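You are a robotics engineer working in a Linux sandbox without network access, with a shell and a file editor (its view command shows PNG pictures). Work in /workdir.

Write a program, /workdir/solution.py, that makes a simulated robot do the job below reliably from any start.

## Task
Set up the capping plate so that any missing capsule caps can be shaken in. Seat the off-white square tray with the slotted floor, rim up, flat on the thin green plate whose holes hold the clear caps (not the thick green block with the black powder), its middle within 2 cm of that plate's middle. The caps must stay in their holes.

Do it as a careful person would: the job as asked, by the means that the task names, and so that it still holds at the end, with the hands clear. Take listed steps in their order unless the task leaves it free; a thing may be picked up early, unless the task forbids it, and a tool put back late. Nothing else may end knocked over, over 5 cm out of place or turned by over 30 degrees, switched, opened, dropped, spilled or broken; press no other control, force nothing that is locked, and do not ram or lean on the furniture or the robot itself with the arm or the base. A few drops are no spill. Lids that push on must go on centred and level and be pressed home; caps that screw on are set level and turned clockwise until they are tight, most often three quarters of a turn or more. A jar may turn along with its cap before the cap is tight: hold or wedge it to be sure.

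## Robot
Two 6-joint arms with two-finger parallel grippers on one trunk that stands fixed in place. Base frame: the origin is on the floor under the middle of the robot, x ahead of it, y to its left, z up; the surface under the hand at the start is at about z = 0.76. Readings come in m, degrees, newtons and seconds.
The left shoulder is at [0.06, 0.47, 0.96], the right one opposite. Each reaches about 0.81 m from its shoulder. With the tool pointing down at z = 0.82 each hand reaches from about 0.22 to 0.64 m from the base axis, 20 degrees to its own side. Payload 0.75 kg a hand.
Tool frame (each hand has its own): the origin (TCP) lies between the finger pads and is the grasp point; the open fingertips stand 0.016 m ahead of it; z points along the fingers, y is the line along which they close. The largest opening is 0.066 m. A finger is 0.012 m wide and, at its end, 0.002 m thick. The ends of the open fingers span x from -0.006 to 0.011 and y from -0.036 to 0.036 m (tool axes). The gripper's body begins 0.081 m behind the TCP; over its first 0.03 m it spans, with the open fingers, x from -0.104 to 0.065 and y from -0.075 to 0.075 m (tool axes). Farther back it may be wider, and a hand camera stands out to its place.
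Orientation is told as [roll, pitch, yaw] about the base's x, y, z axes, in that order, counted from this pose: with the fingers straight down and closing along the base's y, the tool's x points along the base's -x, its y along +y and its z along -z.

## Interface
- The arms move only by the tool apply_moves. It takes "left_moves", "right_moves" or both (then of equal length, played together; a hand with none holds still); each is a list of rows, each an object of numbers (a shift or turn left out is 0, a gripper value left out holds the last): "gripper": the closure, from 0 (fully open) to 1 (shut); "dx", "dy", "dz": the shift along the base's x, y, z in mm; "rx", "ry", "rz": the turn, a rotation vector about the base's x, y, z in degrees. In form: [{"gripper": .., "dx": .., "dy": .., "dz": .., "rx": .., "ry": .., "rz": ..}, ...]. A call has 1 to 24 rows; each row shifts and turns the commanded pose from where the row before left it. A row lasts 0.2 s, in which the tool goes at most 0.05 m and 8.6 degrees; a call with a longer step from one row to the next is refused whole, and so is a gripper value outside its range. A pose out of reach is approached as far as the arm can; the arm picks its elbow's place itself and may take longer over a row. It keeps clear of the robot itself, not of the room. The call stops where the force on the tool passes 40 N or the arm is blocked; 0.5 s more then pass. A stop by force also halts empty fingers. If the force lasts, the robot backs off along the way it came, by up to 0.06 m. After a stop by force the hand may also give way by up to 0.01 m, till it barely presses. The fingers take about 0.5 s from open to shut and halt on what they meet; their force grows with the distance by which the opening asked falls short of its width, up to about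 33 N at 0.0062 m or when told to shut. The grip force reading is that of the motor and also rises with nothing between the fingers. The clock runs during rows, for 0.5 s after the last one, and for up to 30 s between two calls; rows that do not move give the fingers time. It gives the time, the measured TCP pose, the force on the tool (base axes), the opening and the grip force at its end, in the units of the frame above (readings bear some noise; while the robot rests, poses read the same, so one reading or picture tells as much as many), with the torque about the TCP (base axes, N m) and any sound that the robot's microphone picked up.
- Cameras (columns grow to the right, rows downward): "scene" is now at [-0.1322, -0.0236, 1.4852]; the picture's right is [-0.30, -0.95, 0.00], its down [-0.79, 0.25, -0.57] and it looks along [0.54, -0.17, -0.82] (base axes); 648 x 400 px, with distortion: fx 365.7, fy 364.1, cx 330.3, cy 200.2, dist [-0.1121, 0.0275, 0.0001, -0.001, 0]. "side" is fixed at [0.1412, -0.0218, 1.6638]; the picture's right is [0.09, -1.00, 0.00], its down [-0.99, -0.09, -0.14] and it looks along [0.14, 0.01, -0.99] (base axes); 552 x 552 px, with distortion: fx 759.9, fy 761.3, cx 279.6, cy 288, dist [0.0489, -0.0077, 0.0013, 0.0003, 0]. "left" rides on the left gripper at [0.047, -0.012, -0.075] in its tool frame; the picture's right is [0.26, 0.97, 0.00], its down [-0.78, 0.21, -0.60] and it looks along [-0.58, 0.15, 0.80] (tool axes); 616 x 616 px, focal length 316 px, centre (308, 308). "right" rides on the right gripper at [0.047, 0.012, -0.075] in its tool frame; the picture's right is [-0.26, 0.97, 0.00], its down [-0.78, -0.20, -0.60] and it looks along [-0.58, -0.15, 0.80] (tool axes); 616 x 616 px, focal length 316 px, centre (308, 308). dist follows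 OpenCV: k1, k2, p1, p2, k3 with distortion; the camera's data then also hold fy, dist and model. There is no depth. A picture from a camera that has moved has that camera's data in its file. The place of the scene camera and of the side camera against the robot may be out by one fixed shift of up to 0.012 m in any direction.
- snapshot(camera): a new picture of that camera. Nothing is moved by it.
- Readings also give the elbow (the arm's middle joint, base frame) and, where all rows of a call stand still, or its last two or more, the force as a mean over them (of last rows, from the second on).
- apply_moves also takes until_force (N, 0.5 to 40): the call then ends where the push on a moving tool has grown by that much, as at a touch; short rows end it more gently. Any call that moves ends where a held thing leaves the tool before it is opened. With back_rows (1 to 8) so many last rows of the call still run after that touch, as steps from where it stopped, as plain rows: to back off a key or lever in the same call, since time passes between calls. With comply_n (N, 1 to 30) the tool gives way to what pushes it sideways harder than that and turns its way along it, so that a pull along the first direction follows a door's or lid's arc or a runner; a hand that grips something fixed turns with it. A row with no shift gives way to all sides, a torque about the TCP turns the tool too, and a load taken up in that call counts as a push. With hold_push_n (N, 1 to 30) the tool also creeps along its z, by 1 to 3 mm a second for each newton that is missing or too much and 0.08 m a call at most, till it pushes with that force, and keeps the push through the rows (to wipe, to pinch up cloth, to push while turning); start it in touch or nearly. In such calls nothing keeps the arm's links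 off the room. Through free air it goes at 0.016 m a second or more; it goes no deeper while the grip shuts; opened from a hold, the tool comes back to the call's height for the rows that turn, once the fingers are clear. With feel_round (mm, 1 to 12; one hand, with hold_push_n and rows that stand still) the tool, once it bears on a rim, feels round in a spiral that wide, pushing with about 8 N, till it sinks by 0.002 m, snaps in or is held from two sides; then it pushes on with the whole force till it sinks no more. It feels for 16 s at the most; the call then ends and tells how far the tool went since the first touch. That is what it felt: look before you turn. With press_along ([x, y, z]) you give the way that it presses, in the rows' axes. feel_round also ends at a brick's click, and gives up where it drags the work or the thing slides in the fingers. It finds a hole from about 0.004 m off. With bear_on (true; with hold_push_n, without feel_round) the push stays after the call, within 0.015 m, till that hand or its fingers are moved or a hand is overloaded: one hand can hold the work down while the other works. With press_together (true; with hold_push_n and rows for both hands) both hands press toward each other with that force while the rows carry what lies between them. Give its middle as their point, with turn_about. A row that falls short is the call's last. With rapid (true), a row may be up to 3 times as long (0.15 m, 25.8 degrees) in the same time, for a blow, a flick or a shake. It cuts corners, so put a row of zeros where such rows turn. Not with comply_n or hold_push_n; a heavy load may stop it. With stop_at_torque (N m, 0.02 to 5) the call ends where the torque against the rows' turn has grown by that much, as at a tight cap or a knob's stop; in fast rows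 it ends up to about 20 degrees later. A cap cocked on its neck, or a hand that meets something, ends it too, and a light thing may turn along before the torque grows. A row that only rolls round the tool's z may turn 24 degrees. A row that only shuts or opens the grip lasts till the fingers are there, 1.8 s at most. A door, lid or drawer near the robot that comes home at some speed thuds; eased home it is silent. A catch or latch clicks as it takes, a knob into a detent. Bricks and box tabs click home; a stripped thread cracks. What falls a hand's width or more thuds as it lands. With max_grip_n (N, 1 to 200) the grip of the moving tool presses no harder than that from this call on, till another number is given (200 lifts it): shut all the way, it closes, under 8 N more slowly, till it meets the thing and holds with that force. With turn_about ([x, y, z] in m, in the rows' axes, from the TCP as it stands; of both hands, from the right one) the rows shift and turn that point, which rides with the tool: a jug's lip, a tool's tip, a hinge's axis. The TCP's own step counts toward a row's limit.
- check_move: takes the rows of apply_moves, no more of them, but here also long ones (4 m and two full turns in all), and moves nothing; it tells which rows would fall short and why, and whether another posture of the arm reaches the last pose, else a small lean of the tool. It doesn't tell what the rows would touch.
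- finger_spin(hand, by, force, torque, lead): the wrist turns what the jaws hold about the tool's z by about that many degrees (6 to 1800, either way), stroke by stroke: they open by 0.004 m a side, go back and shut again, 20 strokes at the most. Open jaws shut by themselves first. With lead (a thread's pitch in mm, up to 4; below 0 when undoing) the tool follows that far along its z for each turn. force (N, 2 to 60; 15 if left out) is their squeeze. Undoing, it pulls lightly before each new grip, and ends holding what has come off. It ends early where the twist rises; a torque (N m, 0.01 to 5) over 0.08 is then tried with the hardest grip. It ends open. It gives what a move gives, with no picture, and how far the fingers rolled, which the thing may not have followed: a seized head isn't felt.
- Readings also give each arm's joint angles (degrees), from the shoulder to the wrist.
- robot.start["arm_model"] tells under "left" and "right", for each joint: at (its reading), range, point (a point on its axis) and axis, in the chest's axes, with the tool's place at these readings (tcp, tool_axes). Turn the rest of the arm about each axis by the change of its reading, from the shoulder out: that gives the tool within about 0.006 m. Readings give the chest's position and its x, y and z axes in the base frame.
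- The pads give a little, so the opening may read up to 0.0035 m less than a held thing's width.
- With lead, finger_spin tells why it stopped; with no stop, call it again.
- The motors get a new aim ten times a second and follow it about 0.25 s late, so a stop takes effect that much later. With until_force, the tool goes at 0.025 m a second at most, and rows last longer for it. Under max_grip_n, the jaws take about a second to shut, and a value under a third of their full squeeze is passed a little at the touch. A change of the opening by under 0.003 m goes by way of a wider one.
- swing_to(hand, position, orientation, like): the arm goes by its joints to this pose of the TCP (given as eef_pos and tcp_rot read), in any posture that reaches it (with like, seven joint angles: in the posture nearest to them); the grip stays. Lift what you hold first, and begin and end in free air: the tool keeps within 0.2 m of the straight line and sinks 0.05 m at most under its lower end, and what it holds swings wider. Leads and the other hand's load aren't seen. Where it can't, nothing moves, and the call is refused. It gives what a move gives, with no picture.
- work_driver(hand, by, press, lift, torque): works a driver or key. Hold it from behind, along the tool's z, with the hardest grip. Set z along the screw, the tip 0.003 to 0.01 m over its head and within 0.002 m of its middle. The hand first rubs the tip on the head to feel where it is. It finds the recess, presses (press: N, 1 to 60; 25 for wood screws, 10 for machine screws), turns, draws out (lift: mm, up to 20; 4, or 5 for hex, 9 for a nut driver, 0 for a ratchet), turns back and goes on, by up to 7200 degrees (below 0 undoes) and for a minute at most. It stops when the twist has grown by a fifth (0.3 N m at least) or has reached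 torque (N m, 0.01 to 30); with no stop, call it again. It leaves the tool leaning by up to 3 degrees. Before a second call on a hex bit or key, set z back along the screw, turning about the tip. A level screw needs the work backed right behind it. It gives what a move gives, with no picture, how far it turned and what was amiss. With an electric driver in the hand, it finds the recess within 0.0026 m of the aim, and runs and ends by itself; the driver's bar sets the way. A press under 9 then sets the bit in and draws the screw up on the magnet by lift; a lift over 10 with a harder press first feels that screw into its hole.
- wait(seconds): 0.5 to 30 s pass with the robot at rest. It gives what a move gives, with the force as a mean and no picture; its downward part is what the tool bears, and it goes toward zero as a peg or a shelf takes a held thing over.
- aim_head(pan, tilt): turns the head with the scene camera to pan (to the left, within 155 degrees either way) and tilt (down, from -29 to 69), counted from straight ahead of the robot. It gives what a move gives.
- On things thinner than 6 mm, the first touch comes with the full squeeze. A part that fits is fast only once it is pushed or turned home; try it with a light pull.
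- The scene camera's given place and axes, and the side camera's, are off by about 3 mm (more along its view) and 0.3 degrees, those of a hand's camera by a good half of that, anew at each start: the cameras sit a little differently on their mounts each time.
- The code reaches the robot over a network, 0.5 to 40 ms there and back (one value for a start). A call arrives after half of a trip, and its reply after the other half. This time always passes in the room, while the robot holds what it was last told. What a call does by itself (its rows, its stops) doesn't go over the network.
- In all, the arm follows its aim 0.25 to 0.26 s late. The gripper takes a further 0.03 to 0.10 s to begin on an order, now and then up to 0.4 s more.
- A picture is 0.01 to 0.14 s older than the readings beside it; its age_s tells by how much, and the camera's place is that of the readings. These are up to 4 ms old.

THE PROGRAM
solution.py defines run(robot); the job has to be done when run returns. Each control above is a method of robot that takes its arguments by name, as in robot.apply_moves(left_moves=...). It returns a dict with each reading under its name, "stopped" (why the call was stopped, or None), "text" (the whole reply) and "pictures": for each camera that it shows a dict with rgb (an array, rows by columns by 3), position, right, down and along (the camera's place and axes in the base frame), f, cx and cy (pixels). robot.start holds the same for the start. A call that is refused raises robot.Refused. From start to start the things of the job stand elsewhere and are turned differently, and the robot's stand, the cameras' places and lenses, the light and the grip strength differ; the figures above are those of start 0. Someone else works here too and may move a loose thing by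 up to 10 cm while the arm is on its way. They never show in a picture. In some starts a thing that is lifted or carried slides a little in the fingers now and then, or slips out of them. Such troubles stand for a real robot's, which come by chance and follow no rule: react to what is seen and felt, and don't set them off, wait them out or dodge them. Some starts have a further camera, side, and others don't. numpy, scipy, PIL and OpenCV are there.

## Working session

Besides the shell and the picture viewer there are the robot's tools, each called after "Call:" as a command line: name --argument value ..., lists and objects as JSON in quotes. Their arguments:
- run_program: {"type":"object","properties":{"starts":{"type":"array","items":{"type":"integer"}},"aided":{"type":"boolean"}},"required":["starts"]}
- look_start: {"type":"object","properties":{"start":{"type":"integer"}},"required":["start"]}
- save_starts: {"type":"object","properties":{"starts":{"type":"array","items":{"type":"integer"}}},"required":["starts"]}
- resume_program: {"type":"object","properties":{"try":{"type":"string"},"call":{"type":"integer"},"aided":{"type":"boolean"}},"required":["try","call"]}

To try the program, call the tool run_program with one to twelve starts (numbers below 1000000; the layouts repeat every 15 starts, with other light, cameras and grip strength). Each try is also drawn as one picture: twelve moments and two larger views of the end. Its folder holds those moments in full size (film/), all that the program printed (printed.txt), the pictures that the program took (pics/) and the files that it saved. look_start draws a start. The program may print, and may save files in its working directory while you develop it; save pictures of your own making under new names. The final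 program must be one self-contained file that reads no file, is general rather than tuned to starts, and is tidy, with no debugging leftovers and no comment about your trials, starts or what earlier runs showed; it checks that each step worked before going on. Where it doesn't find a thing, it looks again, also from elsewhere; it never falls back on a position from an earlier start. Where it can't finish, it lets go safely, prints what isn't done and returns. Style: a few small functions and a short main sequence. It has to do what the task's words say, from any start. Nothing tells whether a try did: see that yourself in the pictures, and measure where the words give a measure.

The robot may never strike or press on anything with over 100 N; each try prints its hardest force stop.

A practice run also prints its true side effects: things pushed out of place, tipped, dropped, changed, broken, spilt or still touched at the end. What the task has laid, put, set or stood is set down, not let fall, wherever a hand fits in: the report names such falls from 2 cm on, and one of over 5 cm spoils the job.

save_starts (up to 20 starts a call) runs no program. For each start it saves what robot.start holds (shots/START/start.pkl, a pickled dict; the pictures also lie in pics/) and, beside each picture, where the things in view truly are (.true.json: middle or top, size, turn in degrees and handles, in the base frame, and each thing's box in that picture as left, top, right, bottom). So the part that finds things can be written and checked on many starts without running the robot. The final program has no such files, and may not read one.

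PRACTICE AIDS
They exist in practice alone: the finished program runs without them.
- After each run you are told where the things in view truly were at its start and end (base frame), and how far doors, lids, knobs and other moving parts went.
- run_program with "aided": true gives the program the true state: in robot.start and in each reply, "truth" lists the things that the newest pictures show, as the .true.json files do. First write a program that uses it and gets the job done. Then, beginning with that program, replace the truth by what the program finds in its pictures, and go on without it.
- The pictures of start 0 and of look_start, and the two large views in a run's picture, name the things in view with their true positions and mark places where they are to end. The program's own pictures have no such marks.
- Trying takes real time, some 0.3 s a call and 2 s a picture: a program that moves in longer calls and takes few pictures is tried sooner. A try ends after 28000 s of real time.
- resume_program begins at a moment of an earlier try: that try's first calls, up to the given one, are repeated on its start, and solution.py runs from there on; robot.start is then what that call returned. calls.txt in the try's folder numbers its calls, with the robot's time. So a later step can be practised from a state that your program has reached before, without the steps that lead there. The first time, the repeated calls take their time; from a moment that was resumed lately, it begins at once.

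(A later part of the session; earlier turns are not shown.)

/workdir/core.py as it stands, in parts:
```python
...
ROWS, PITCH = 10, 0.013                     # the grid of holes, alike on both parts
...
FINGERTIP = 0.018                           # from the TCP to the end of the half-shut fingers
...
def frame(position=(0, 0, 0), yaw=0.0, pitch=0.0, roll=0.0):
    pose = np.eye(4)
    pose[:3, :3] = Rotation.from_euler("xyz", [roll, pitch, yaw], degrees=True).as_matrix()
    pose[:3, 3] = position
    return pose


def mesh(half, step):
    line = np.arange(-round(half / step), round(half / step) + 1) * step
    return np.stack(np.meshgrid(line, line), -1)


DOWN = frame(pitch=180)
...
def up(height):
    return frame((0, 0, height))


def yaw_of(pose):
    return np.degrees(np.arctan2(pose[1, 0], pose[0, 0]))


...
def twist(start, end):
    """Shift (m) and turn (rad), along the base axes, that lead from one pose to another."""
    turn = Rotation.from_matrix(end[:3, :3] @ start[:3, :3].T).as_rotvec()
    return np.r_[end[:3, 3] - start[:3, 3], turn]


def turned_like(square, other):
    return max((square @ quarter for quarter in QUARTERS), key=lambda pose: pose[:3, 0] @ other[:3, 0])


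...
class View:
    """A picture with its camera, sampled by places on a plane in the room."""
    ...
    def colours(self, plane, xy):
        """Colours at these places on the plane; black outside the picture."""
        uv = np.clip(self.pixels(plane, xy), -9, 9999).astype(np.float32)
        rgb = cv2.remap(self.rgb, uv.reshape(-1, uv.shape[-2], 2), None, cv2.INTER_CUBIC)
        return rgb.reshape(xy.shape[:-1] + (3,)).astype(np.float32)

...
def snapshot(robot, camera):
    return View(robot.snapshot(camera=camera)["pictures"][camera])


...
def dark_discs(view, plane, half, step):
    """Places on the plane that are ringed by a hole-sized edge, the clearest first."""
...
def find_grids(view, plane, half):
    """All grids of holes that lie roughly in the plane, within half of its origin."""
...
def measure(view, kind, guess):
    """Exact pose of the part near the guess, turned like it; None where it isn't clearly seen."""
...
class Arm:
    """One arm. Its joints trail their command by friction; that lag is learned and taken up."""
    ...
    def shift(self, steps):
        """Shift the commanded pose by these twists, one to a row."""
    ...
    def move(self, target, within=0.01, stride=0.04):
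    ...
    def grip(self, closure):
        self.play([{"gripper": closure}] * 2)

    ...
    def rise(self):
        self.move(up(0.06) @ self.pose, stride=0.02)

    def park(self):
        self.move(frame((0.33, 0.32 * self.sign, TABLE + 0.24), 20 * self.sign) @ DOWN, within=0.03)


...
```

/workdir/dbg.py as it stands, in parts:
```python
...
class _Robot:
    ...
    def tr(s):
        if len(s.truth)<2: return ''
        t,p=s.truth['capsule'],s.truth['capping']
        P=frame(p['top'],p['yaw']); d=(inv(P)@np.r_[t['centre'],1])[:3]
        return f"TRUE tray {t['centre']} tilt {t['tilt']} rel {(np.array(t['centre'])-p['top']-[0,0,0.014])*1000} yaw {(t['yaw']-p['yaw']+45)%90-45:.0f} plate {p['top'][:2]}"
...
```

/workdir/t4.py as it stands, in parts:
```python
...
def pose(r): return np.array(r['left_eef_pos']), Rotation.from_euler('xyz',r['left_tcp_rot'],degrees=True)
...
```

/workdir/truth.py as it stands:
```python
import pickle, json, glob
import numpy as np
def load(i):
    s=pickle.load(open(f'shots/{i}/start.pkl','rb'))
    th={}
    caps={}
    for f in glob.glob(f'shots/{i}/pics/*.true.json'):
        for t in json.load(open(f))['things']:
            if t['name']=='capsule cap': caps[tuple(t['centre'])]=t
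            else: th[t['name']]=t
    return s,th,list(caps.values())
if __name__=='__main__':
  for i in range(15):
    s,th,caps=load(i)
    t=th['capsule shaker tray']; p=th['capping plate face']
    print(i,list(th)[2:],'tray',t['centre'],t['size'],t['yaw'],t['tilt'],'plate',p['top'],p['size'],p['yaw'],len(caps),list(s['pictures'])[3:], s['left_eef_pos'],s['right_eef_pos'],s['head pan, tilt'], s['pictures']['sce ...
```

View /workdir/view/s4_watch.png

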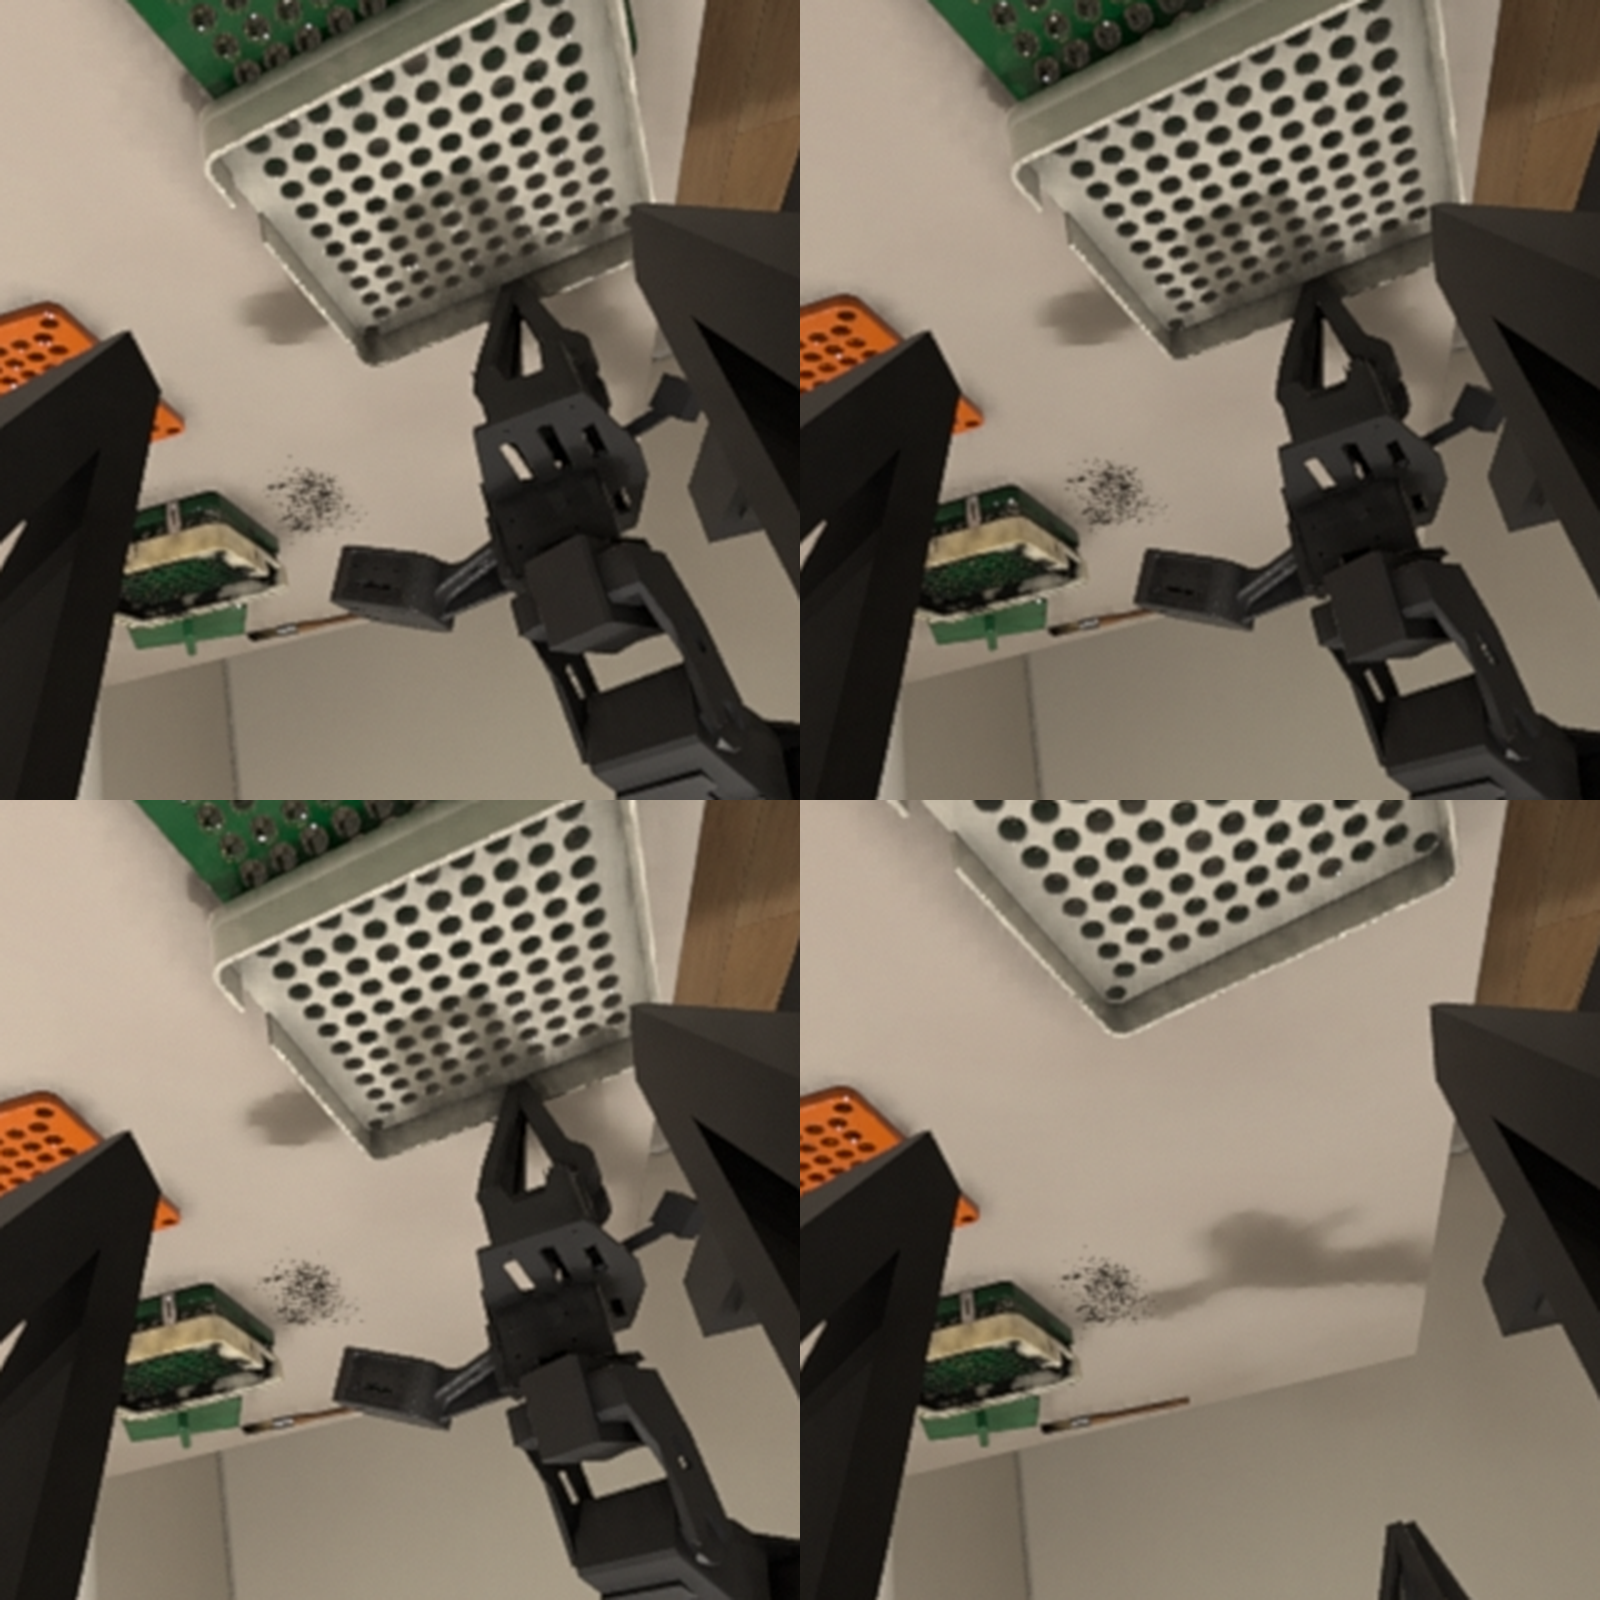

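```bash
cd /workdir; cp core.py core_v1.py; cat > solution.py <<'E'
import numpy as np
def run(robot):
    rep=robot.snapshot(camera="scene")
    T=rep["truth"]
    caps=[t for t in T if t['name']=='capsule cap']
    print(len(caps), caps[0] if caps else None)
    for t in T:
        if t['name']!='capsule cap': print(t)
    print(sorted((c['centre'][2],c.get('tilt'),c['centre'][:2]) for c in caps)[-8:])
    print(sorted((c['centre'][2],c.get('tilt'),c['centre'][:2]) for c in caps)[:3])
E
cat > t7.py <<'E'
import sys, json, numpy as np
from PIL import Image
from core import *
def pic(run,name):
    d=json.load(open(f'runs/{run}/pics/{name}.json')); d['rgb']=np.array(Image.open(f'runs/{run}/pics/{name}.png').convert('RGB')); return d
if __name__=='__main__':
    print(json.load(open('runs/004_start8/pics/013_right.json')))
E
python3 t7.py; python3 - <<'E'
from PIL import Image
ims=[Image.open(n) for n in ['runs/004_start8/pics/009_right.png','runs/004_start8/pics/013_right.png','runs/004_start4/pics/166_left.png','runs/004_start4/pics/177_left.png']]
W=Image.new('RGB',(1232,1232))
for k,im in enumerate(ims): W.paste(im,((k%2)*616,(k//2)*616))
W.save('/workdir/view/close.png')
E
```

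```text
{'position': [0.3157, 0.0287, 0.8972], 'right': [0.6156, 0.7875, 0.0273], 'down': [0.584, -0.4793, 0.6552], 'along': [0.5292, -0.3874, -0.7549], 'f': 316.2, 'cx': 308.0, 'cy': 308.0, 'age_s': 0.033}
```

View /workdir/view/close.png

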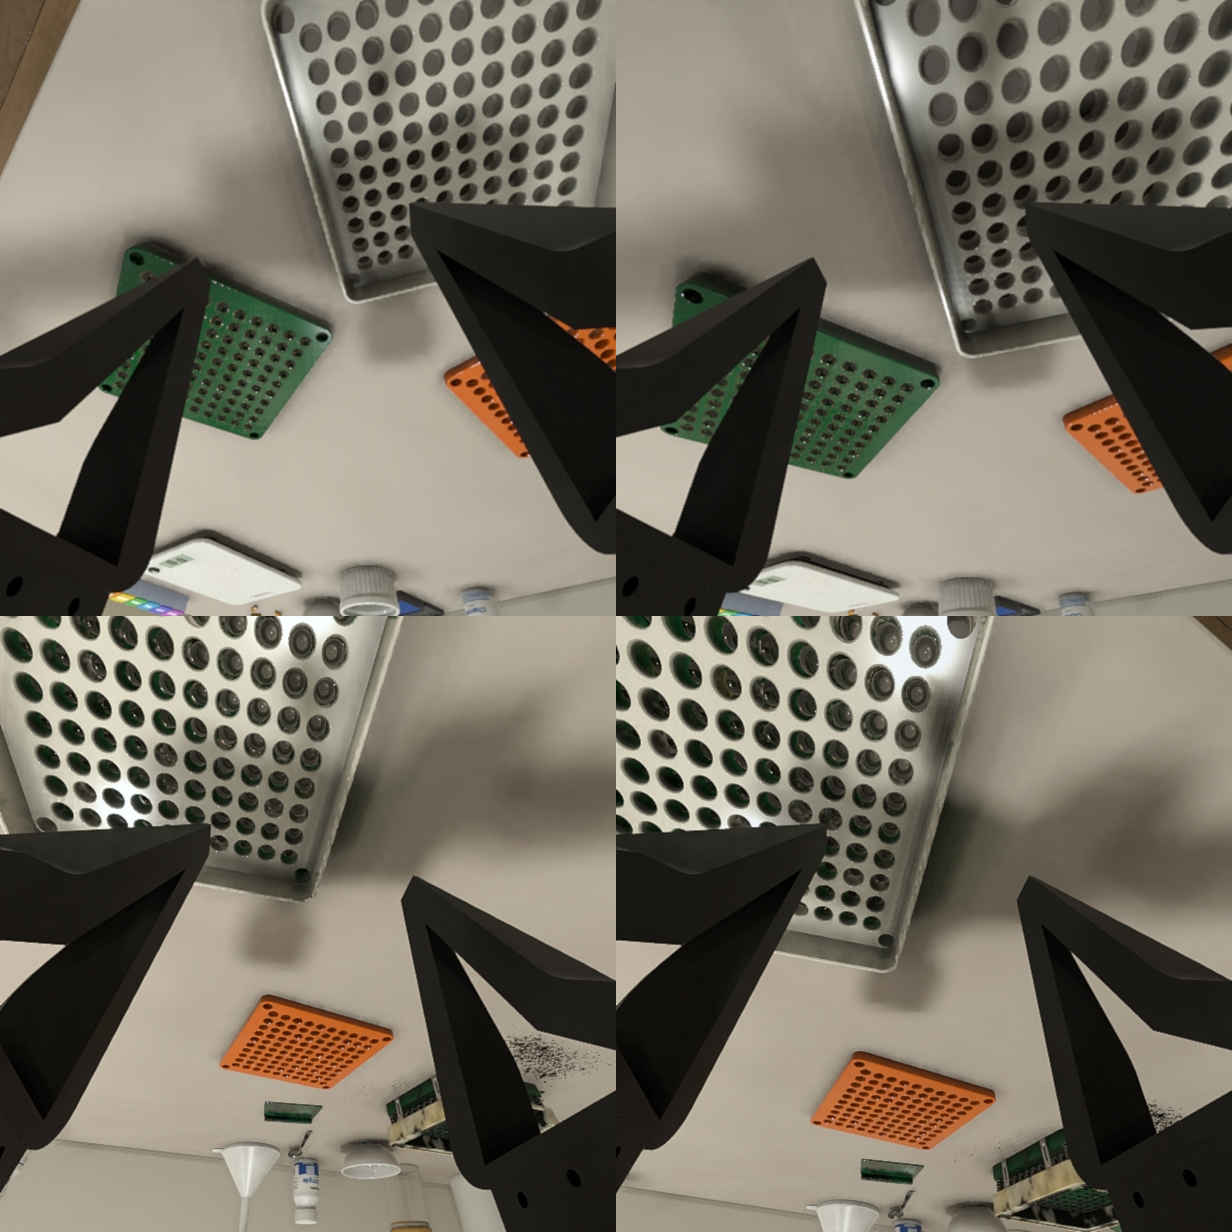

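Call:
resume_program --try "004_start4" --call 193 --aided true

```text
start 4: the program ran to its end; ended at 260 s after 1 calls; force stops 0; side effects: shaker tray is still touched; picture: runs/005_start4/film.png
truly, at the start (base frame, m): capsule shaker tray middle [0.381, 0.181, 0.774], turned -164.0 degrees; capping plate face top [0.35, -0.039, 0.772], turned -168.0 degrees; capsule cap middle [0.283, -0.006, 0.77], turned -90.0 degrees; capsule cap middle [0.335, -0.062, 0.77], turned -145.0 degrees; capsule cap middle [0.337, -0.009, 0.77], turned -11.0 degrees; capsule cap middle [0.334, 0.004, 0.77], turned 96.0 degrees; capsule cap middle [0.352, -0.019, 0.77], turned -141.0 degrees; capsule cap middle [0.332, 0.017, 0.77], turned 87.0 degrees; capsule cap middle [0.35, -0.006, 0.77], turned -173.0 degrees; capsule cap middle [0.347, 0.007, 0.77], turned -68.0 degrees; capsule cap middle [0.344, 0.02, 0.77], turned -129.0 degrees; capsule cap middle [0.365, -0.016, 0.77], turned -71.0 degrees; capsule cap middle [0.368, -0.029, 0.77], turned -81.0 degrees; capsule cap middle [0.363, -0.003, 0.77], turned 47.0 degrees; capping plate middle [0.35, -0.039, 0.766], turned -168.0 degrees; capsule cap middle [0.36, 0.01, 0.77], turned -58.0 degrees
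truly, at the end (base frame, m): capsule shaker tray middle [0.344, 0.036, 0.802], turned 99.0 degrees; capping plate face top [0.352, -0.046, 0.772], turned -168.0 degrees; capsule cap middle [0.346, 0.012, 0.77], turned -131.0 degrees; capsule cap middle [0.359, 0.015, 0.77], turned 157.0 degrees; capsule cap middle [0.334, 0.01, 0.77], turned 84.0 degrees; capsule cap middle [0.372, 0.018, 0.77], turned -77.0 degrees; capsule cap middle [0.384, 0.021, 0.77], turned 132.0 degrees; capsule cap middle [0.397, 0.023, 0.77], turned 112.0 degrees; capsule cap middle [0.349, 0.0, 0.77], turned -63.0 degrees; capsule cap middle [0.362, 0.002, 0.77], turned -63.0 degrees; capsule cap middle [0.336, -0.003, 0.77], turned 101.0 degrees; capsule cap middle [0.374, 0.005, 0.77], turned -89.0 degrees; capsule cap middle [0.352, -0.013, 0.77], turned -174.0 degrees; capsule cap middle [0.364, -0.01, 0.77], turned 38.0 degrees; capsule cap middle [0.339, -0.016, 0.77], turned -9.0 degrees; capsule cap middle [0.377, -0.008, 0.77], turned -115.0 degrees
14 {'name': 'capsule cap', 'centre': [0.346, 0.012, 0.77], 'size': [0.009, 0.009, 0.012], 'yaw': -131.0, 'tilt': 6, 'foot_top_z': [0.763, 0.776]}
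{'name': 'capsule shaker tray', 'centre': [0.344, 0.036, 0.802], 'size': [0.153, 0.153, 0.028], 'yaw': 99.0, 'tilt': 2, 'foot_top_z': [0.785, 0.82]}
{'name': 'capping plate face', 'top': [0.352, -0.046, 0.772], 'size': [0.152, 0.152], 'yaw': -168.0}
[(0.77, 7, [0.359, 0.015]), (0.77, 7, [0.362, 0.002]), (0.77, 7, [0.364, -0.01]), (0.77, 7, [0.372, 0.018]), (0.77, 7, [0.374, 0.005]), (0.77, 7, [0.377, -0.008]), (0.77, 7, [0.384, 0.021]), (0.77, 8, [0.349, 0.0])]
[(0.77, 6, [0.346, 0.012]), (0.77, 6, [0.397, 0.023]), (0.77, 7, [0.334, 0.01])]
```

```bash
cd /workdir; python3 - <<'E'
from truth import *
from core import *
for i in (0,4,8,13):
    s,th,caps=load(i)
    p=th['capping plate face']; P=frame(p['top'],p['yaw'])
    print(i,len(caps),sorted(set(c['tilt'] for c in caps)),sorted(set(tuple(c['foot_top_z']) for c in caps)))
    g=np.zeros((10,10),int)
    for c in caps:
        d=(inv(P)@np.r_[c['centre'],1])[:2]/0.013+4.5
        g[int(round(d[1])),int(round(d[0]))]=1
    print(g)
E
```

```text
0 14 [0] [(0.764, 0.776)]
[[0 0 1 1 1 0 0 0 0 0]
 [1 0 1 0 1 0 0 0 0 0]
 [1 1 0 1 1 0 0 0 0 0]
 [1 1 1 1 0 0 0 0 0 0]
 [0 0 0 0 0 0 0 0 0 0]
 [0 0 0 0 0 0 0 0 0 0]
 [0 0 0 0 0 0 0 0 0 0]
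 [0 0 0 0 0 0 0 0 0 0]
 [0 0 0 0 0 0 0 0 0 0]
 [0 0 0 0 0 0 0 0 0 0]]
4 13 [0] [(0.764, 0.776)]
[[0 0 0 0 1 1 0 0 0 0]
 [0 0 0 1 1 1 0 0 0 1]
 [0 0 0 1 1 1 0 0 0 0]
 [0 0 0 1 1 0 0 0 0 0]
 [0 0 0 1 0 0 0 0 0 0]
 [0 0 0 0 0 0 0 0 0 0]
 [0 0 0 0 0 0 1 0 0 0]
 [0 0 0 0 0 0 0 0 0 0]
 [0 0 0 0 0 0 0 0 0 0]
 [0 0 0 0 0 0 0 0 0 0]]
8 14 [0] [(0.764, 0.776)]
[[1 1 1 1 1 1 1 1 1 0]
 [0 1 1 1 1 1 0 0 0 0]
 [0 0 0 0 0 0 0 0 0 0]
 [0 0 0 0 0 0 0 0 0 0]
 [0 0 0 0 0 0 0 0 0 0]
 [0 0 0 0 0 0 0 0 0 0]
 [0 0 0 0 0 0 0 0 0 0]
 [0 0 0 0 0 0 0 0 0 0]
 [0 0 0 0 0 0 0 0 0 0]
 [0 0 0 0 0 0 0 0 0 0]]
13 14 [0] [(0.764, 0.776)]
[[0 0 0 0 0 0 0 0 0 0]
 [0 0 0 0 0 0 0 0 0 0]
 [0 0 0 0 0 0 0 0 0 0]
 [0 0 0 0 0 0 0 0 0 0]
 [0 0 0 0 1 1 1 0 0 0]
 [0 0 0 1 1 1 1 1 0 0]
 [0 0 0 0 1 1 1 1 0 0]
 [0 0 0 0 0 1 1 0 0 0]
 [0 0 0 0 0 0 0 0 0 0]
 [0 0 0 0 0 0 0 0 0 0]]
```

```bash
cd /workdir; cat > t8.py <<'E'
from t7 import *
np.set_printoptions(precision=1,suppress=True)
def show(run,name,guess):
    v=View(pic(run,name))
    gs=find_grids(v,guess,0.18)
    print(run,name,[(g.kind,g.holes,g.lead,g.pose[:3,3]*1000) for g in gs])
    d=dark_discs(v,guess,0.09,PITCH/16)
    im=v.colours(guess,mesh(0.09,0.0003)).clip(0,255).astype(np.uint8).copy()
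    for x,y in d: cv2.circle(im,(int(x/0.0003+300),int(y/0.0003+300)),3,(255,0,0),-1)
    return im
a=show('004_start8','013_right',measure(View(pic('004_start8','009_right')),'tray',frame((0.391,0.06,0.77),-26)))
b=show('004_start4','166_left',frame((0.358,-0.05,0.77),12))
c=show('004_start4','177_left',measure(View(pic('004_start4','173_left')),'tray',frame((0.358,-0.05,0.77),12)))
Image.fromarray(np.hstack([a,b,c])).save('view/t8.png')
E
python3 t8.py
```

```text
004_start8 013_right [('tray', np.int64(49), np.int64(1), array([391. ,  65.4, 767.9])), ('plate', np.int64(25), np.int64(6), array([ 413.2, -158. ,  778. ]))]
004_start4 166_left [('tray', np.int64(67), np.int64(2), array([348.9, -44.1, 785.8]))]
004_start4 177_left [('tray', np.int64(58), np.int64(2), array([352.3, -43.4, 785. ]))]
```

View /workdir/view/t8.png

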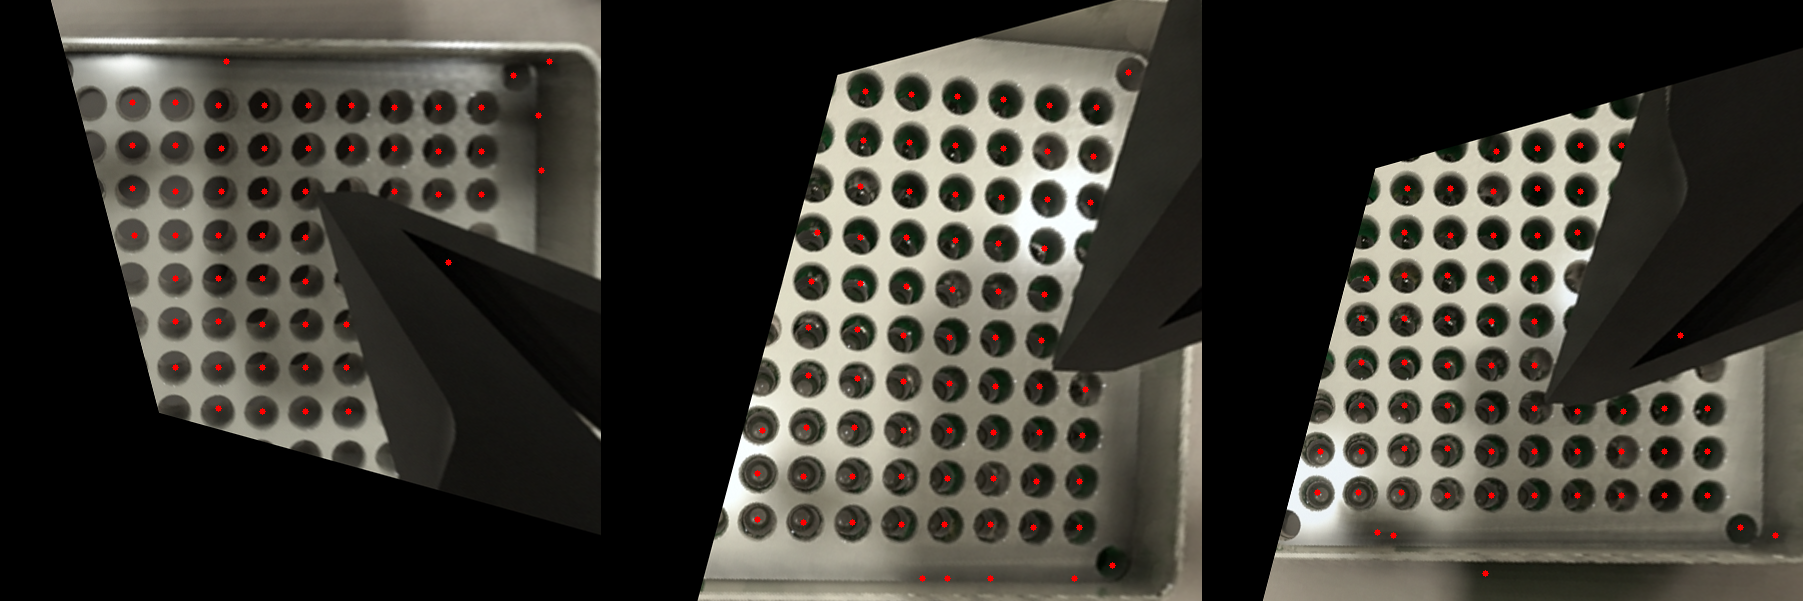

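```bash
cd /workdir; cat > exp1.py <<'E'

def _run(robot):
    arms = Arm(robot, "left"), Arm(robot, "right")
    arm=arms[1]
    tray=frame((0.358,-0.05,0.782),12-90)
    tip=DOWN@up(-FINGERTIP)
    arm.grip(0)
    arm.move(tray@frame((0.0,-0.06,0))@tip@up(-0.1))
    for k in range(2):
        v=snapshot(robot,'right')
        gs=[g for g in find_grids(v,tray,0.18) if g.kind=='tray']
        print([(g.holes,g.lead,g.pose[:3,3]) for g in gs])
        tray=turned_like(gs[0].pose,tray)
        arm.move(tray@frame((0.0,-0.04,0))@tip@up(-0.07),0.003)
    arm.grip(1)
    arm.move(tray@tip@up(-0.01),0.002)
    for k in range(10):
        arm.shift([np.array([0,0,-0.003,0,0,0])])
        snapshot(robot,'scene')
        print(k,twist(tray@tip,arm.pose)[:3]*1000,twist(arm.command,arm.pose)[:3]*1000,robot.last['right_force'],robot.tr())
    for d in [(1,0),(-1,0),(-1,0),(1,0),(0,1),(0,-1),(0,-1),(0,1)]:
        arm.shift([np.array([d[0]*0.004,d[1]*0.004,0,0,0,0])]*2)
        snapshot(robot,'scene')
        print(d,twist(tray@tip,arm.pose)[:3]*1000,robot.last['right_force'],robot.tr())
    arm.rise(); arm.rise(); arm.park()
    snapshot(robot,'scene'); print(robot.tr())
E
cat core.py dbg.py exp1.py > solution.py
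cat > t9.py <<'E'
from t7 import *
import glob,os
np.set_printoptions(precision=1,suppress=True)
for run in ('004_start4','004_start8'):
  for f in sorted(glob.glob(f'runs/{run}/pics/*.json')):
    n=os.path.basename(f)[:-5]; side=n[4:]
    if side not in('left','right') or n.startswith('000'): continue
    v=View(pic(run,n)); sg=1 if side=='left' else -1
    gs=find_grids(v,frame((0.38,0.05,0.775)),0.3)
    gs=[g for g in gs if g.holes>35]
    cam=v.pose[:3,3]; az=np.degrees(np.arctan2(cam[1]-0.47*sg,cam[0]-0.06))
    print(run,n,cam*1000,f'az {az:.0f} camyaw {yaw_of(v.pose):.0f}',[(g.kind,int(g.holes),np.degrees((frame(yaw=-az)[:3,:3]@g.pose[:3,2])[:2])) for g in gs])
E
python3 t9.py
```

```text
004_start4 008_left [326.9 231.3 952.7] az -42 camyaw 121 [('tray', 73, array([0.7, 3.2]))]
004_start4 012_left [319.4 228.1 906.3] az -43 camyaw 123 [('tray', 91, array([0.7, 3.3]))]
004_start4 022_left [388.  199.7 949. ] az -39 camyaw -150 [('tray', 84, array([0.8, 3.6]))]
004_start4 025_left [378.4 204.3 905.4] az -40 camyaw -147 [('tray', 50, array([1.2, 2.6]))]
004_start4 029_left [381.7 205.6 902.6] az -39 camyaw -147 [('tray', 50, array([0.8, 3.5]))]
004_start4 045_right [ 361.2 -226.8 1022.3] az 39 camyaw 172 [('tray', 100, array([-3.8,  0.7])), ('plate', 39, array([-0.6,  4.5]))]
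004_start4 046_right [ 361.3 -226.7 1022.3] az 39 camyaw 172 [('tray', 100, array([-3.8,  0.6])), (None, 36, array([-0.4,  3.5])), ('plate', 40, array([-0.7,  4.1]))]
004_start4 052_right [ 362.1 -225.9 1022.8] az 39 camyaw 172 [('tray', 100, array([-0.9,  3.9])), (None, 38, array([-0.2,  3.6]))]
004_start4 058_right [ 362.5 -225.6 1022.9] az 39 camyaw 172 [('tray', 100, array([-0.1,  4.6])), (None, 38, array([-0.4,  3.4]))]
004_start4 064_right [ 362.7 -225.3 1023.1] az 39 camyaw 172 [('tray', 100, array([0. , 4.3])), (None, 40, array([-0.5,  3.5]))]
004_start4 069_right [ 362.8 -225.2 1022.9] az 39 camyaw 172 [('tray', 100, array([-0.2,  4.9])), (None, 39, array([-0.5,  3.4]))]
004_start4 072_right [ 362.9 -225.2 1022.9] az 39 camyaw 172 [('tray', 100, array([-0. ,  4.9])), (None, 38, array([-0.4,  3.6]))]
004_start4 077_right [ 362.9 -225.1 1022.6] az 39 camyaw 172 [('tray', 100, array([1. , 6.9])), (None, 39, array([-0.2,  3.7]))]
004_start4 083_right [ 363.  -225.2 1022.2] az 39 camyaw 172 [('tray', 100, array([ 2.9, 10.9])), (None, 38, array([-0.3,  3.8]))]
004_start4 090_right [ 363.1 -225.2 1021.9] az 39 camyaw 172 [('tray', 100, array([-0.3,  3.8])), (None, 37, array([-0.4,  3.7]))]
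004_start4 101_left [317.8  -1.8 954.6] az -61 camyaw 117 [('tray', 70, array([0.3, 4.3])), (None, 100, array([0.5, 4.3]))]
004_start4 105_left [297.7  12.3 925.3] az -63 camyaw 118 [('tray', 55, array([0.6, 3.8])), (None, 96, array([0.4, 4.1]))]
004_start4 108_left [298.9  11.4 924.7] az -62 camyaw 118 [('tray', 56, array([0.2, 3.8])), (None, 99, array([0.4, 4.1]))]
004_start4 124_right [ 362.4 -224.9 1024.3] az 39 camyaw 172 [('tray', 99, array([-0.7,  2.5])), (None, 40, array([-0.3,  3.6])), ('plate', 44, array([-1.1,  4.3]))]
004_start4 125_right [ 362.5 -224.9 1024.3] az 39 camyaw 172 [('tray', 99, array([-0.7,  2.5])), (None, 39, array([-0.5,  3.8])), ('plate', 47, array([-1.2,  4.4]))]
004_start4 128_right [ 363.2 -224.2 1024.8] az 39 camyaw 172 [('tray', 100, array([-0.7,  4. ])), (None, 40, array([-0.4,  3.7]))]
004_start4 130_right [ 363.4 -224.  1024.9] az 39 camyaw 172 [('tray', 100, array([-0.3,  3.9])), (None, 40, array([-0.6,  3.8]))]
004_start4 136_right [ 363.8 -223.9 1025.1] az 39 camyaw 172 [('tray', 99, array([-0.7,  3.6])), (None, 42, array([-0.5,  3.7]))]
004_start4 140_right [ 364.  -223.7 1025.1] az 39 camyaw 172 [('tray', 99, array([-0.8,  3.8])), (None, 41, array([-0.4,  3.8]))]
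004_start4 146_right [ 364.1 -223.6 1025. ] az 39 camyaw 172 [('tray', 99, array([-0.5,  4.1])), (None, 41, array([-0.3,  3.7]))]
004_start4 150_right [ 364.2 -223.5 1024.8] az 39 camyaw 172 [('tray', 99, array([0.5, 5. ])), (None, 41, array([-0.3,  3.7]))]
004_start4 153_right [ 364.2 -223.5 1024.7] az 39 camyaw 172 [('tray', 99, array([0.6, 5.2])), (None, 41, array([-0.4,  3.7]))]
004_start4 158_right [ 364.3 -223.4 1024.4] az 39 camyaw 172 [('tray', 99, array([0.5, 4.5])), (None, 41, array([-0.1,  3.8]))]
004_start4 166_left [319.5  -0.3 947.5] az -61 camyaw 117 [('tray', 67, array([-0.3,  5. ])), (None, 100, array([0.5, 4.2]))]
004_start4 173_left [318.7  -2.8 954.5] az -61 camyaw 117 [('tray', 69, array([-0.1,  4.8])), (None, 100, array([0.5, 4.2]))]
004_start4 177_left [300.4  11.8 925.6] az -62 camyaw 118 [('tray', 57, array([-0.7,  4.4])), (None, 96, array([0.4, 4.1]))]
004_start4 184_left [318.6   1.  950.1] az -61 camyaw 116 [('tray', 67, array([-0.1,  4.6])), (None, 100, array([0.6, 4.2]))]
004_start4 190_left [318.3  -0.6 954.7] az -61 camyaw 117 [('tray', 70, array([-0.2,  5. ])), (None, 100, array([0.5, 4.2]))]
004_start4 193_left [301.2  10.7 925.2] az -62 camyaw 118 [('tray', 57, array([-0.4,  4.6])), (None, 96, array([0.3, 4.2]))]
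004_start4 195_left [302.6  11.5 924.4] az -62 camyaw 119 [('tray', 56, array([-0.1,  4.8])), (None, 99, array([0.5, 4.1]))]
004_start4 202_left [317.    0.  952.6] az -61 camyaw 117 [('tray', 68, array([-0.2,  4.7])), (None, 100, array([0.6, 4.2]))]
004_start4 205_left [301.1  10.  923.9] az -62 camyaw 118 [('tray', 57, array([-0.3,  4.5])), (None, 99, array([0.3, 4.1]))]
004_start4 207_left [301.2  11.5 925.8] az -62 camyaw 119 [('tray', 58, array([-0.3,  4.3])), (None, 98, array([0.3, 4.1]))]
004_start4 224_right [ 362.4 -225.4 1022.7] az 39 camyaw 173 [('tray', 98, array([-0.5,  2. ])), (None, 41, array([-0.5,  3.6])), ('plate', 47, array([-0.9,  4. ]))]
004_start4 225_right [ 362.4 -225.3 1022.7] az 39 camyaw 173 [('tray', 92, array([-0.8,  1.7])), (None, 43, array([-0.3,  3.5])), ('plate', 48, array([-1. ,  4.1]))]
004_start4 231_right [ 363.3 -224.4 1023.8] az 39 camyaw 173 [('tray', 100, array([-0.5,  4.2])), (None, 44, array([-0.5,  3.5]))]
004_start4 233_right [ 363.5 -224.3 1024. ] az 39 camyaw 173 [('tray', 100, array([-0.4,  4.1])), (None, 46, array([-0.4,  3.7]))]
004_start4 238_right [ 363.7 -224.1 1024.3] az 39 camyaw 173 [('tray', 99, array([-0.2,  4.4])), (None, 46, array([-0.3,  3.4]))]
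004_start4 241_right [ 363.8 -224.  1024.2] az 39 camyaw 173 [('tray', 100, array([-0.5,  3.9])), (None, 46, array([-0.1,  3.8]))]
004_start4 246_right [ 363.9 -223.8 1024.1] az 39 camyaw 173 [('tray', 99, array([-0.4,  3.8])), (None, 46, array([-0.3,  3.9]))]
004_start4 249_right [ 363.9 -223.8 1024. ] az 39 camyaw 173 [('tray', 99, array([-0.1,  5.2])), (None, 46, array([-0.2,  3.8]))]
004_start4 252_right [ 364.  -223.7 1023.9] az 39 camyaw 173 [('tray', 99, array([0.4, 5.2])), (None, 46, array([-0.4,  3.8]))]
004_start4 257_right [ 363.9 -223.3 1023.5] az 39 camyaw 173 [('tray', 99, array([0.1, 4.7])), (None, 45, array([-0.6,  3.6]))]
004_start8 009_right [324.7  24.9 951.2] az 62 camyaw 49 [('tray', 77, array([-0.6,  4.3])), ('plate', 55, array([-0.5,  4.4]))]
004_start8 013_right [315.7  28.7 897.2] az 63 camyaw 52 [('tray', 49, array([-0.9,  4.8])), ('plate', 44, array([-0.5,  4.3]))]
004_start8 025_right [325.4  22.9 953.6] az 62 camyaw 49 [('tray', 76, array([-0.8,  5. ])), ('plate', 57, array([-0.4,  4.7]))]
004_start8 028_right [317.5  29.5 898.9] az 63 camyaw 52 [('tray', 51, array([-0.4,  3.8])), ('plate', 42, array([-0.6,  4.3]))]
004_start8 040_right [329.3  23.5 950.9] az 61 camyaw 49 [('tray', 74, array([-0.8,  4.8])), ('plate', 53, array([-0.6,  4.6]))]
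004_start8 043_right [316.2  27.7 896.3] az 63 camyaw 52 [('tray', 47, array([-0.9,  4.8])), ('plate', 42, array([-0.6,  4.4]))]
004_start8 053_right [328.   26.2 951.6] az 62 camyaw 48 [('tray', 75, array([-0.8,  4.8])), ('plate', 54, array([-0.2,  4.5]))]
004_start8 057_right [318.1  28.2 898.2] az 63 camyaw 52 [('tray', 50, array([-0.4,  4.4])), ('plate', 42, array([-0.4,  4.2]))]
004_start8 069_right [326.   23.2 948.4] az 62 camyaw 49 [('tray', 75, array([-0.6,  4.8])), ('plate', 55, array([-0.6,  4.5]))]
004_start8 072_right [316.2  28.1 898.1] az 63 camyaw 52 [('tray', 47, array([-0.6,  3.8])), ('plate', 44, array([-0.6,  4.4]))]
004_start8 084_right [327.7  24.2 950.3] az 62 camyaw 49 [('tray', 73, array([-0.7,  4.2])), ('plate', 55, array([-0.5,  4.7]))]
004_start8 088_right [319.6  28.  896.9] az 62 camyaw 52 [('tray', 48, array([-0.8,  4.6])), ('plate', 42, array([-0.4,  4.4]))]
004_start8 091_right [310.7  29.4 898.7] az 63 camyaw 52 [('tray', 50, array([-0.7,  4.3])), ('plate', 45, array([-0.6,  4.5]))]
004_start8 106_left [ 312.4  -10.3 1020.7] az -62 camyaw 42 [('tray', 89, array([2.6, 3.3])), ('plate', 48, array([ 3.8, -1. ]))]
004_start8 107_left [ 312.4  -10.5 1020.6] az -62 camyaw 42 [('tray', 89, array([2.8, 3.1])), ('plate', 49, array([ 4.7, -1.5]))]
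004_start8 109_left [ 312.5  -10.8 1020.9] az -62 camyaw 42 [('tray', 97, array([ 4.7, -1.5]))]
004_start8 111_left [ 312.4  -11.  1020.9] az -62 camyaw 42 [('tray', 97, array([ 4.8, -1.9]))]
004_start8 113_left [ 312.4  -11.1 1020.9] az -62 camyaw 42 [('tray', 97, array([ 4.7, -1.2]))]
004_start8 119_left [ 312.1  -11.4 1020.7] az -62 camyaw 42 [('tray', 95, array([ 4.4, -1.8]))]
004_start8 122_left [ 312.1  -11.6 1020.5] az -62 camyaw 42 [('tray', 93, array([ 4.8, -1.1]))]
004_start8 125_left [ 312.1  -11.6 1020.3] az -62 camyaw 42 [('tray', 94, array([ 4.7, -1.5]))]
004_start8 126_left [ 312.1  -11.6 1020.3] az -62 camyaw 42 [('tray', 93, array([ 4.6, -1.7]))]
004_start8 132_left [ 312.   -12.1 1019.5] az -62 camyaw 42 [('tray', 99, array([ 4.3, -1.6]))]
```

Call:
resume_program --try "004_start4" --call 226 --aided true

```text
start 4: the program crashed; ended at 320 s after 33 calls; force stops 1, the hardest at 40 N; side effects: none; picture: runs/006_start4/film.png
truly, at the start (base frame, m): capsule shaker tray middle [0.381, 0.181, 0.774], turned -164.0 degrees; capping plate face top [0.35, -0.039, 0.772], turned -168.0 degrees; capsule cap middle [0.283, -0.006, 0.77], turned -90.0 degrees; capsule cap middle [0.335, -0.062, 0.77], turned -145.0 degrees; capsule cap middle [0.337, -0.009, 0.77], turned -11.0 degrees; capsule cap middle [0.334, 0.004, 0.77], turned 96.0 degrees; capsule cap middle [0.352, -0.019, 0.77], turned -141.0 degrees; capsule cap middle [0.332, 0.017, 0.77], turned 87.0 degrees; capsule cap middle [0.35, -0.006, 0.77], turned -173.0 degrees; capsule cap middle [0.347, 0.007, 0.77], turned -68.0 degrees; capsule cap middle [0.344, 0.02, 0.77], turned -129.0 degrees; capsule cap middle [0.365, -0.016, 0.77], turned -71.0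 degrees; capsule cap middle [0.368, -0.029, 0.77], turned -81.0 degrees; capsule cap middle [0.363, -0.003, 0.77], turned 47.0 degrees; capping plate middle [0.35, -0.039, 0.766], turned -168.0 degrees; capsule cap middle [0.36, 0.01, 0.77], turned -58.0 degrees
truly, at the end (base frame, m): capsule shaker tray middle [0.364, -0.038, 0.787], turned 101.0 degrees; capping plate face top [0.364, -0.038, 0.772], turned -169.0 degrees; capsule cap middle [0.356, -0.033, 0.77], turned 100.0 degrees; capsule cap middle [0.369, -0.031, 0.77], turned 37.0 degrees; capsule cap middle [0.343, -0.036, 0.77], turned -73.0 degrees; capping plate middle [0.364, -0.038, 0.766], turned -169.0 degrees; capsule cap middle [0.354, -0.021, 0.77], turned 82.0 degrees; capsule cap middle [0.366, -0.018, 0.77], turned -144.0 degrees; capsule cap middle [0.384, -0.041, 0.77], turned 50.0 degrees; capsule cap middle [0.382, -0.028, 0.77], turned -82.0 degrees; capsule cap middle [0.341, -0.023, 0.77], turned 154.0 degrees; capsule cap middle [0.331, -0.038, 0.77], turned 66.0 degrees; capsule cap middle [0.379, -0.016, 0.77], turned -72.0 degrees; capsule cap middle [0.351, -0.008, 0.77], turned -10.0 degrees; capsule cap middle [0.364, -0.005, 0.77], turned -175.0 degrees; capsule cap middle [0.328, -0.025, 0.77], turned -42.0 degrees
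 -0.046, 0.787] tilt 1 rel [0. 0. 1.] yaw 0 plate [0.353, -0.046]
5 [1.7 2.  0.2] [-2.1 -1.4 14.3] [-3.5, -6.2, 12.7] TRUE tray [0.353, -0.046, 0.787] tilt 1 rel [0. 0. 1.] yaw 0 plate [0.353, -0.046]
6 [2.6 3.  0.2] [-1.2 -0.4 17.3] [0.1, -0.1, 6.7] TRUE tray [0.354, -0.045, 0.787] tilt 1 rel [0. 0. 1.] yaw 0 plate [0.354, -0.045]
7 [3.1 4.1 0.3] [-0.7  0.7 20.4] [-1.7, -4.2, 18.4] TRUE tray [0.355, -0.044, 0.787] tilt 1 rel [1. 0. 1.] yaw 0 plate [0.354, -0.044]
8 [ 3.8  5.  -0.1] [-0.   1.6 23. ] [-3.1, -3.1, 20.9] TRUE tray [0.355, -0.043, 0.787] tilt 1 rel [0. 0. 1.] yaw 0 plate [0.355, -0.043]
9 [3.9 5.6 0.1] [ 0.1  2.2 26.2] [-0.7, -0.8, 23.6] TRUE tray [0.356, -0.042, 0.787] tilt 1 rel [0. 1. 1.] yaw 0 plate [0.356, -0.043]
(1, 0) [ 7.4  8.3 -0. ] [-16.7, -19.9, 19.1] TRUE tray [0.359, -0.039, 0.787] tilt 1 rel [0. 1. 1.] yaw 0 plate [0.359, -0.04]
   STOP t: 320.4 ; left_eef_pos: [0.3353, 0.3165, 1.0181] ; left_tcp_rot: [-1.5, -0.5, 19.6] ; left_force: [2.9, -2.0, 2.4] ; left_torque: [0.14, 0.28, 0.01] ; left_gripper_width: 0.0273 ; left_grip_force: 0.0 ; left_joint angles: [28.7, -8.6, 0.0, 107.8, 0.7, 79.4, 48.2] ; left_elbow: [0.0727, 0.4659, 1.2639] ; right_eef_pos: [0.3625, -0.0407, 0.7997] ; right_tcp_rot: [2.5, -2.6, -72.8] ; right_force: [0.0, 0.1, -0.3] ; right_torque: [0.15, -0.03, -0.04] ; right_gripper_width: 0.0 ; right_grip_force: 0.0 ; right_joint angles: [56.2, 45.0, 0.0, 71.0, -3.9, 63.8, 130.6] ; right_elbow: [0.2034, -0.2579, 1.1298] ; right joints allow a tu
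Traceback (most recent call last):
  File "solution.py", line 643, in run
    _R=_Robot(robot); _run(_R); print('END',_R.n,_R.t,_R.tr())
                      ~~~~^^^^
  File "solution.py", line 666, in _run
    arm.shift([np.array([d[0]*0.004,d[1]*0.004,0,0,0,0])]*2)
    ~~~~~~~~~^^^^^^^^^^^^^^^^^^^^^^^^^^^^^^^^^^^^^^^^^^^^^^^
  File "solution.py", line 313, in shift
    self.play(rows[first:first + 24])
    ~~~~~~~~~^^^^^^^^^^^^^^^^^^^^^^^^
  File "solution.py", line 301, in play
    raise Setback(f"the {self.side} hand was stopped: {reply['stopped']}")
<run_path>.Setback: the right hand was stopped: stopped in row 1 (right hand): the force on the tool passed its limit at 40 N (the readings are from after the stop); the commanded pose is now the measured one
```

```bash
cd /workdir; cat t6.py; cat > t10.py <<'E'
from t7 import *
np.set_printoptions(precision=1,suppress=True)
v=View(pic('004_start8','009_right'))
for g in find_grids(v,frame((0.38,0.0,0.775)),0.3):
    P=measure(v,g.kind,g.pose)
    d=dark_discs(v,P,0.08,PITCH/48)
    print(g.kind,[x*1000 for x in d if np.abs(x).min()>0.063])
v=View(pic('004_start4','045_right'))
for g in find_grids(v,frame((0.38,0.0,0.775)),0.3):
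    P=measure(v,g.kind,g.pose) if g.kind else None
    if P is None: continue
    d=dark_discs(v,P,0.08,PITCH/48)
    print(g.kind,[x*1000 for x in d if np.abs(x).min()>0.063])
E
python3 t10.py; python3 -c "
import pickle;s=pickle.load(open('shots/0/start.pkl','rb'));print(s['arm_model']['left']['range'],s['arm_model']['right']['range']);print(s['text'][:1500])"
```

```text
from core import *; from truth import load; import time,sys
class R: pass
for i in map(int,sys.argv[1:]):
    s,th,_=load(i); r=R(); r.start=s; arms=Arm(r,'left'),Arm(r,'right')
    t0=time.time(); f=spot_parts(View(s['pictures']['scene'])); t1=time.time()
    tray,plate=resting(f['tray']),resting(f['plate'])
    e=[(tray[:2,3]-th['capsule shaker tray']['centre'][:2])*1000,(plate[:2,3]-th['capping plate face']['top'][:2])*1000]
    pl=[plan_grip(a,[tray,plate]) for a in arms]; o=''
    if not any(pl):
        p=relay_spot(f['tray'].view,*arms,tray,plate); o=(p[0],p[2][:2,3].round(3),round(yaw_of(p[2])),round(gap_between(plate,p[2]),3),round(clutter(f['tray'].view,tray)(p[2]),2),plan_grip(arms[1],[p[2],plate])[0])
    print(i,[(g.holes,g.lead) for g in f.values()],np.round(e).tolist(),[p and p[0] for p in pl],o,f'{t1-t0:.1f} {time.time()-t1:.1f}')
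tray [array([ 71. , -69.1]), array([69.6, 67.4]), array([71.2, 78. ])]
plate [array([-68. , -67.7]), array([-68.2,  68.2]), array([ 68.2, -68. ]), array([67.7, 67.7])]
tray [array([-69.3, -70.4]), array([ 69.1, -67.4])]
plate [array([-63.6, -71.5]), array([-76.6, -70.7]), array([-71.5,  66.9])]
[[-175.0, 175.0], [-104.0, 70.0], [0.0, 0.0], [2.0, 178.0], [-175.0, 175.0], [-105.0, 126.0], [-175.0, 175.0]] [[-175.0, 175.0], [-104.0, 70.0], [0.0, 0.0], [2.0, 178.0], [-175.0, 175.0], [-105.0, 126.0], [-175.0, 175.0]]
t: 0.0
left_eef_pos: [0.3833, 0.1674, 0.9671]
left_tcp_rot: [0.5, 0.5, -0.1]
left_force: [-0.3, 0.0, -0.1]
left_torque: [0.0, 0.0, -0.02]
left_gripper_width: 0.0658
left_grip_force: 0.1
left_joint angles: [43.1, 18.4, 0.0, 83.0, 0.0, 79.4, 43.0]
left_elbow: [0.1688, 0.3667, 1.2258]
right_eef_pos: [0.3692, -0.1964, 1.0165]
right_tcp_rot: [-0.4, 0.5, 0.1]
right_force: [0.3, 0.0, -0.3]
right_torque: [0.04, -0.01, -0.01]
right_gripper_width: 0.0659
right_grip_force: 0.1
right_joint angles: [41.5, 11.1, 0.0, 84.0, 0.0, 85.6, 41.3]
right_elbow: [0.1481, -0.393, 1.2416]
chest position: [-0.0, -0.0001, 0.9601]
chest axes: [[1.0, -0.0002, 0.0], [0.0002, 1.0, 0.0], [0.0, 0.0, 1.0]]
head pan, tilt: [-17.6, 55.5]
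```

```bash
cd /workdir; python3 - <<'E'
from PIL import Image
ims=[Image.open(n) for n in ['runs/004_start4/pics/045_right.png','runs/004_start4/pics/069_right.png','runs/004_start8/pics/106_left.png','runs/004_start8/pics/122_left.png']]
W=Image.new('RGB',(1232,1232))
for k,im in enumerate(ims): W.paste(im,((k%2)*616,(k//2)*616))
W.save('/workdir/view/watch.png')
import glob
W=Image.new('RGB',(648*3,400*5))
for i in range(15): W.paste(Image.open(glob.glob(f'shots/{i}/pics/*scene.png')[0]),((i%3)*648,(i//3)*400))
W.save('/workdir/view/scenes.png')
E
```

```text
(no output)
```

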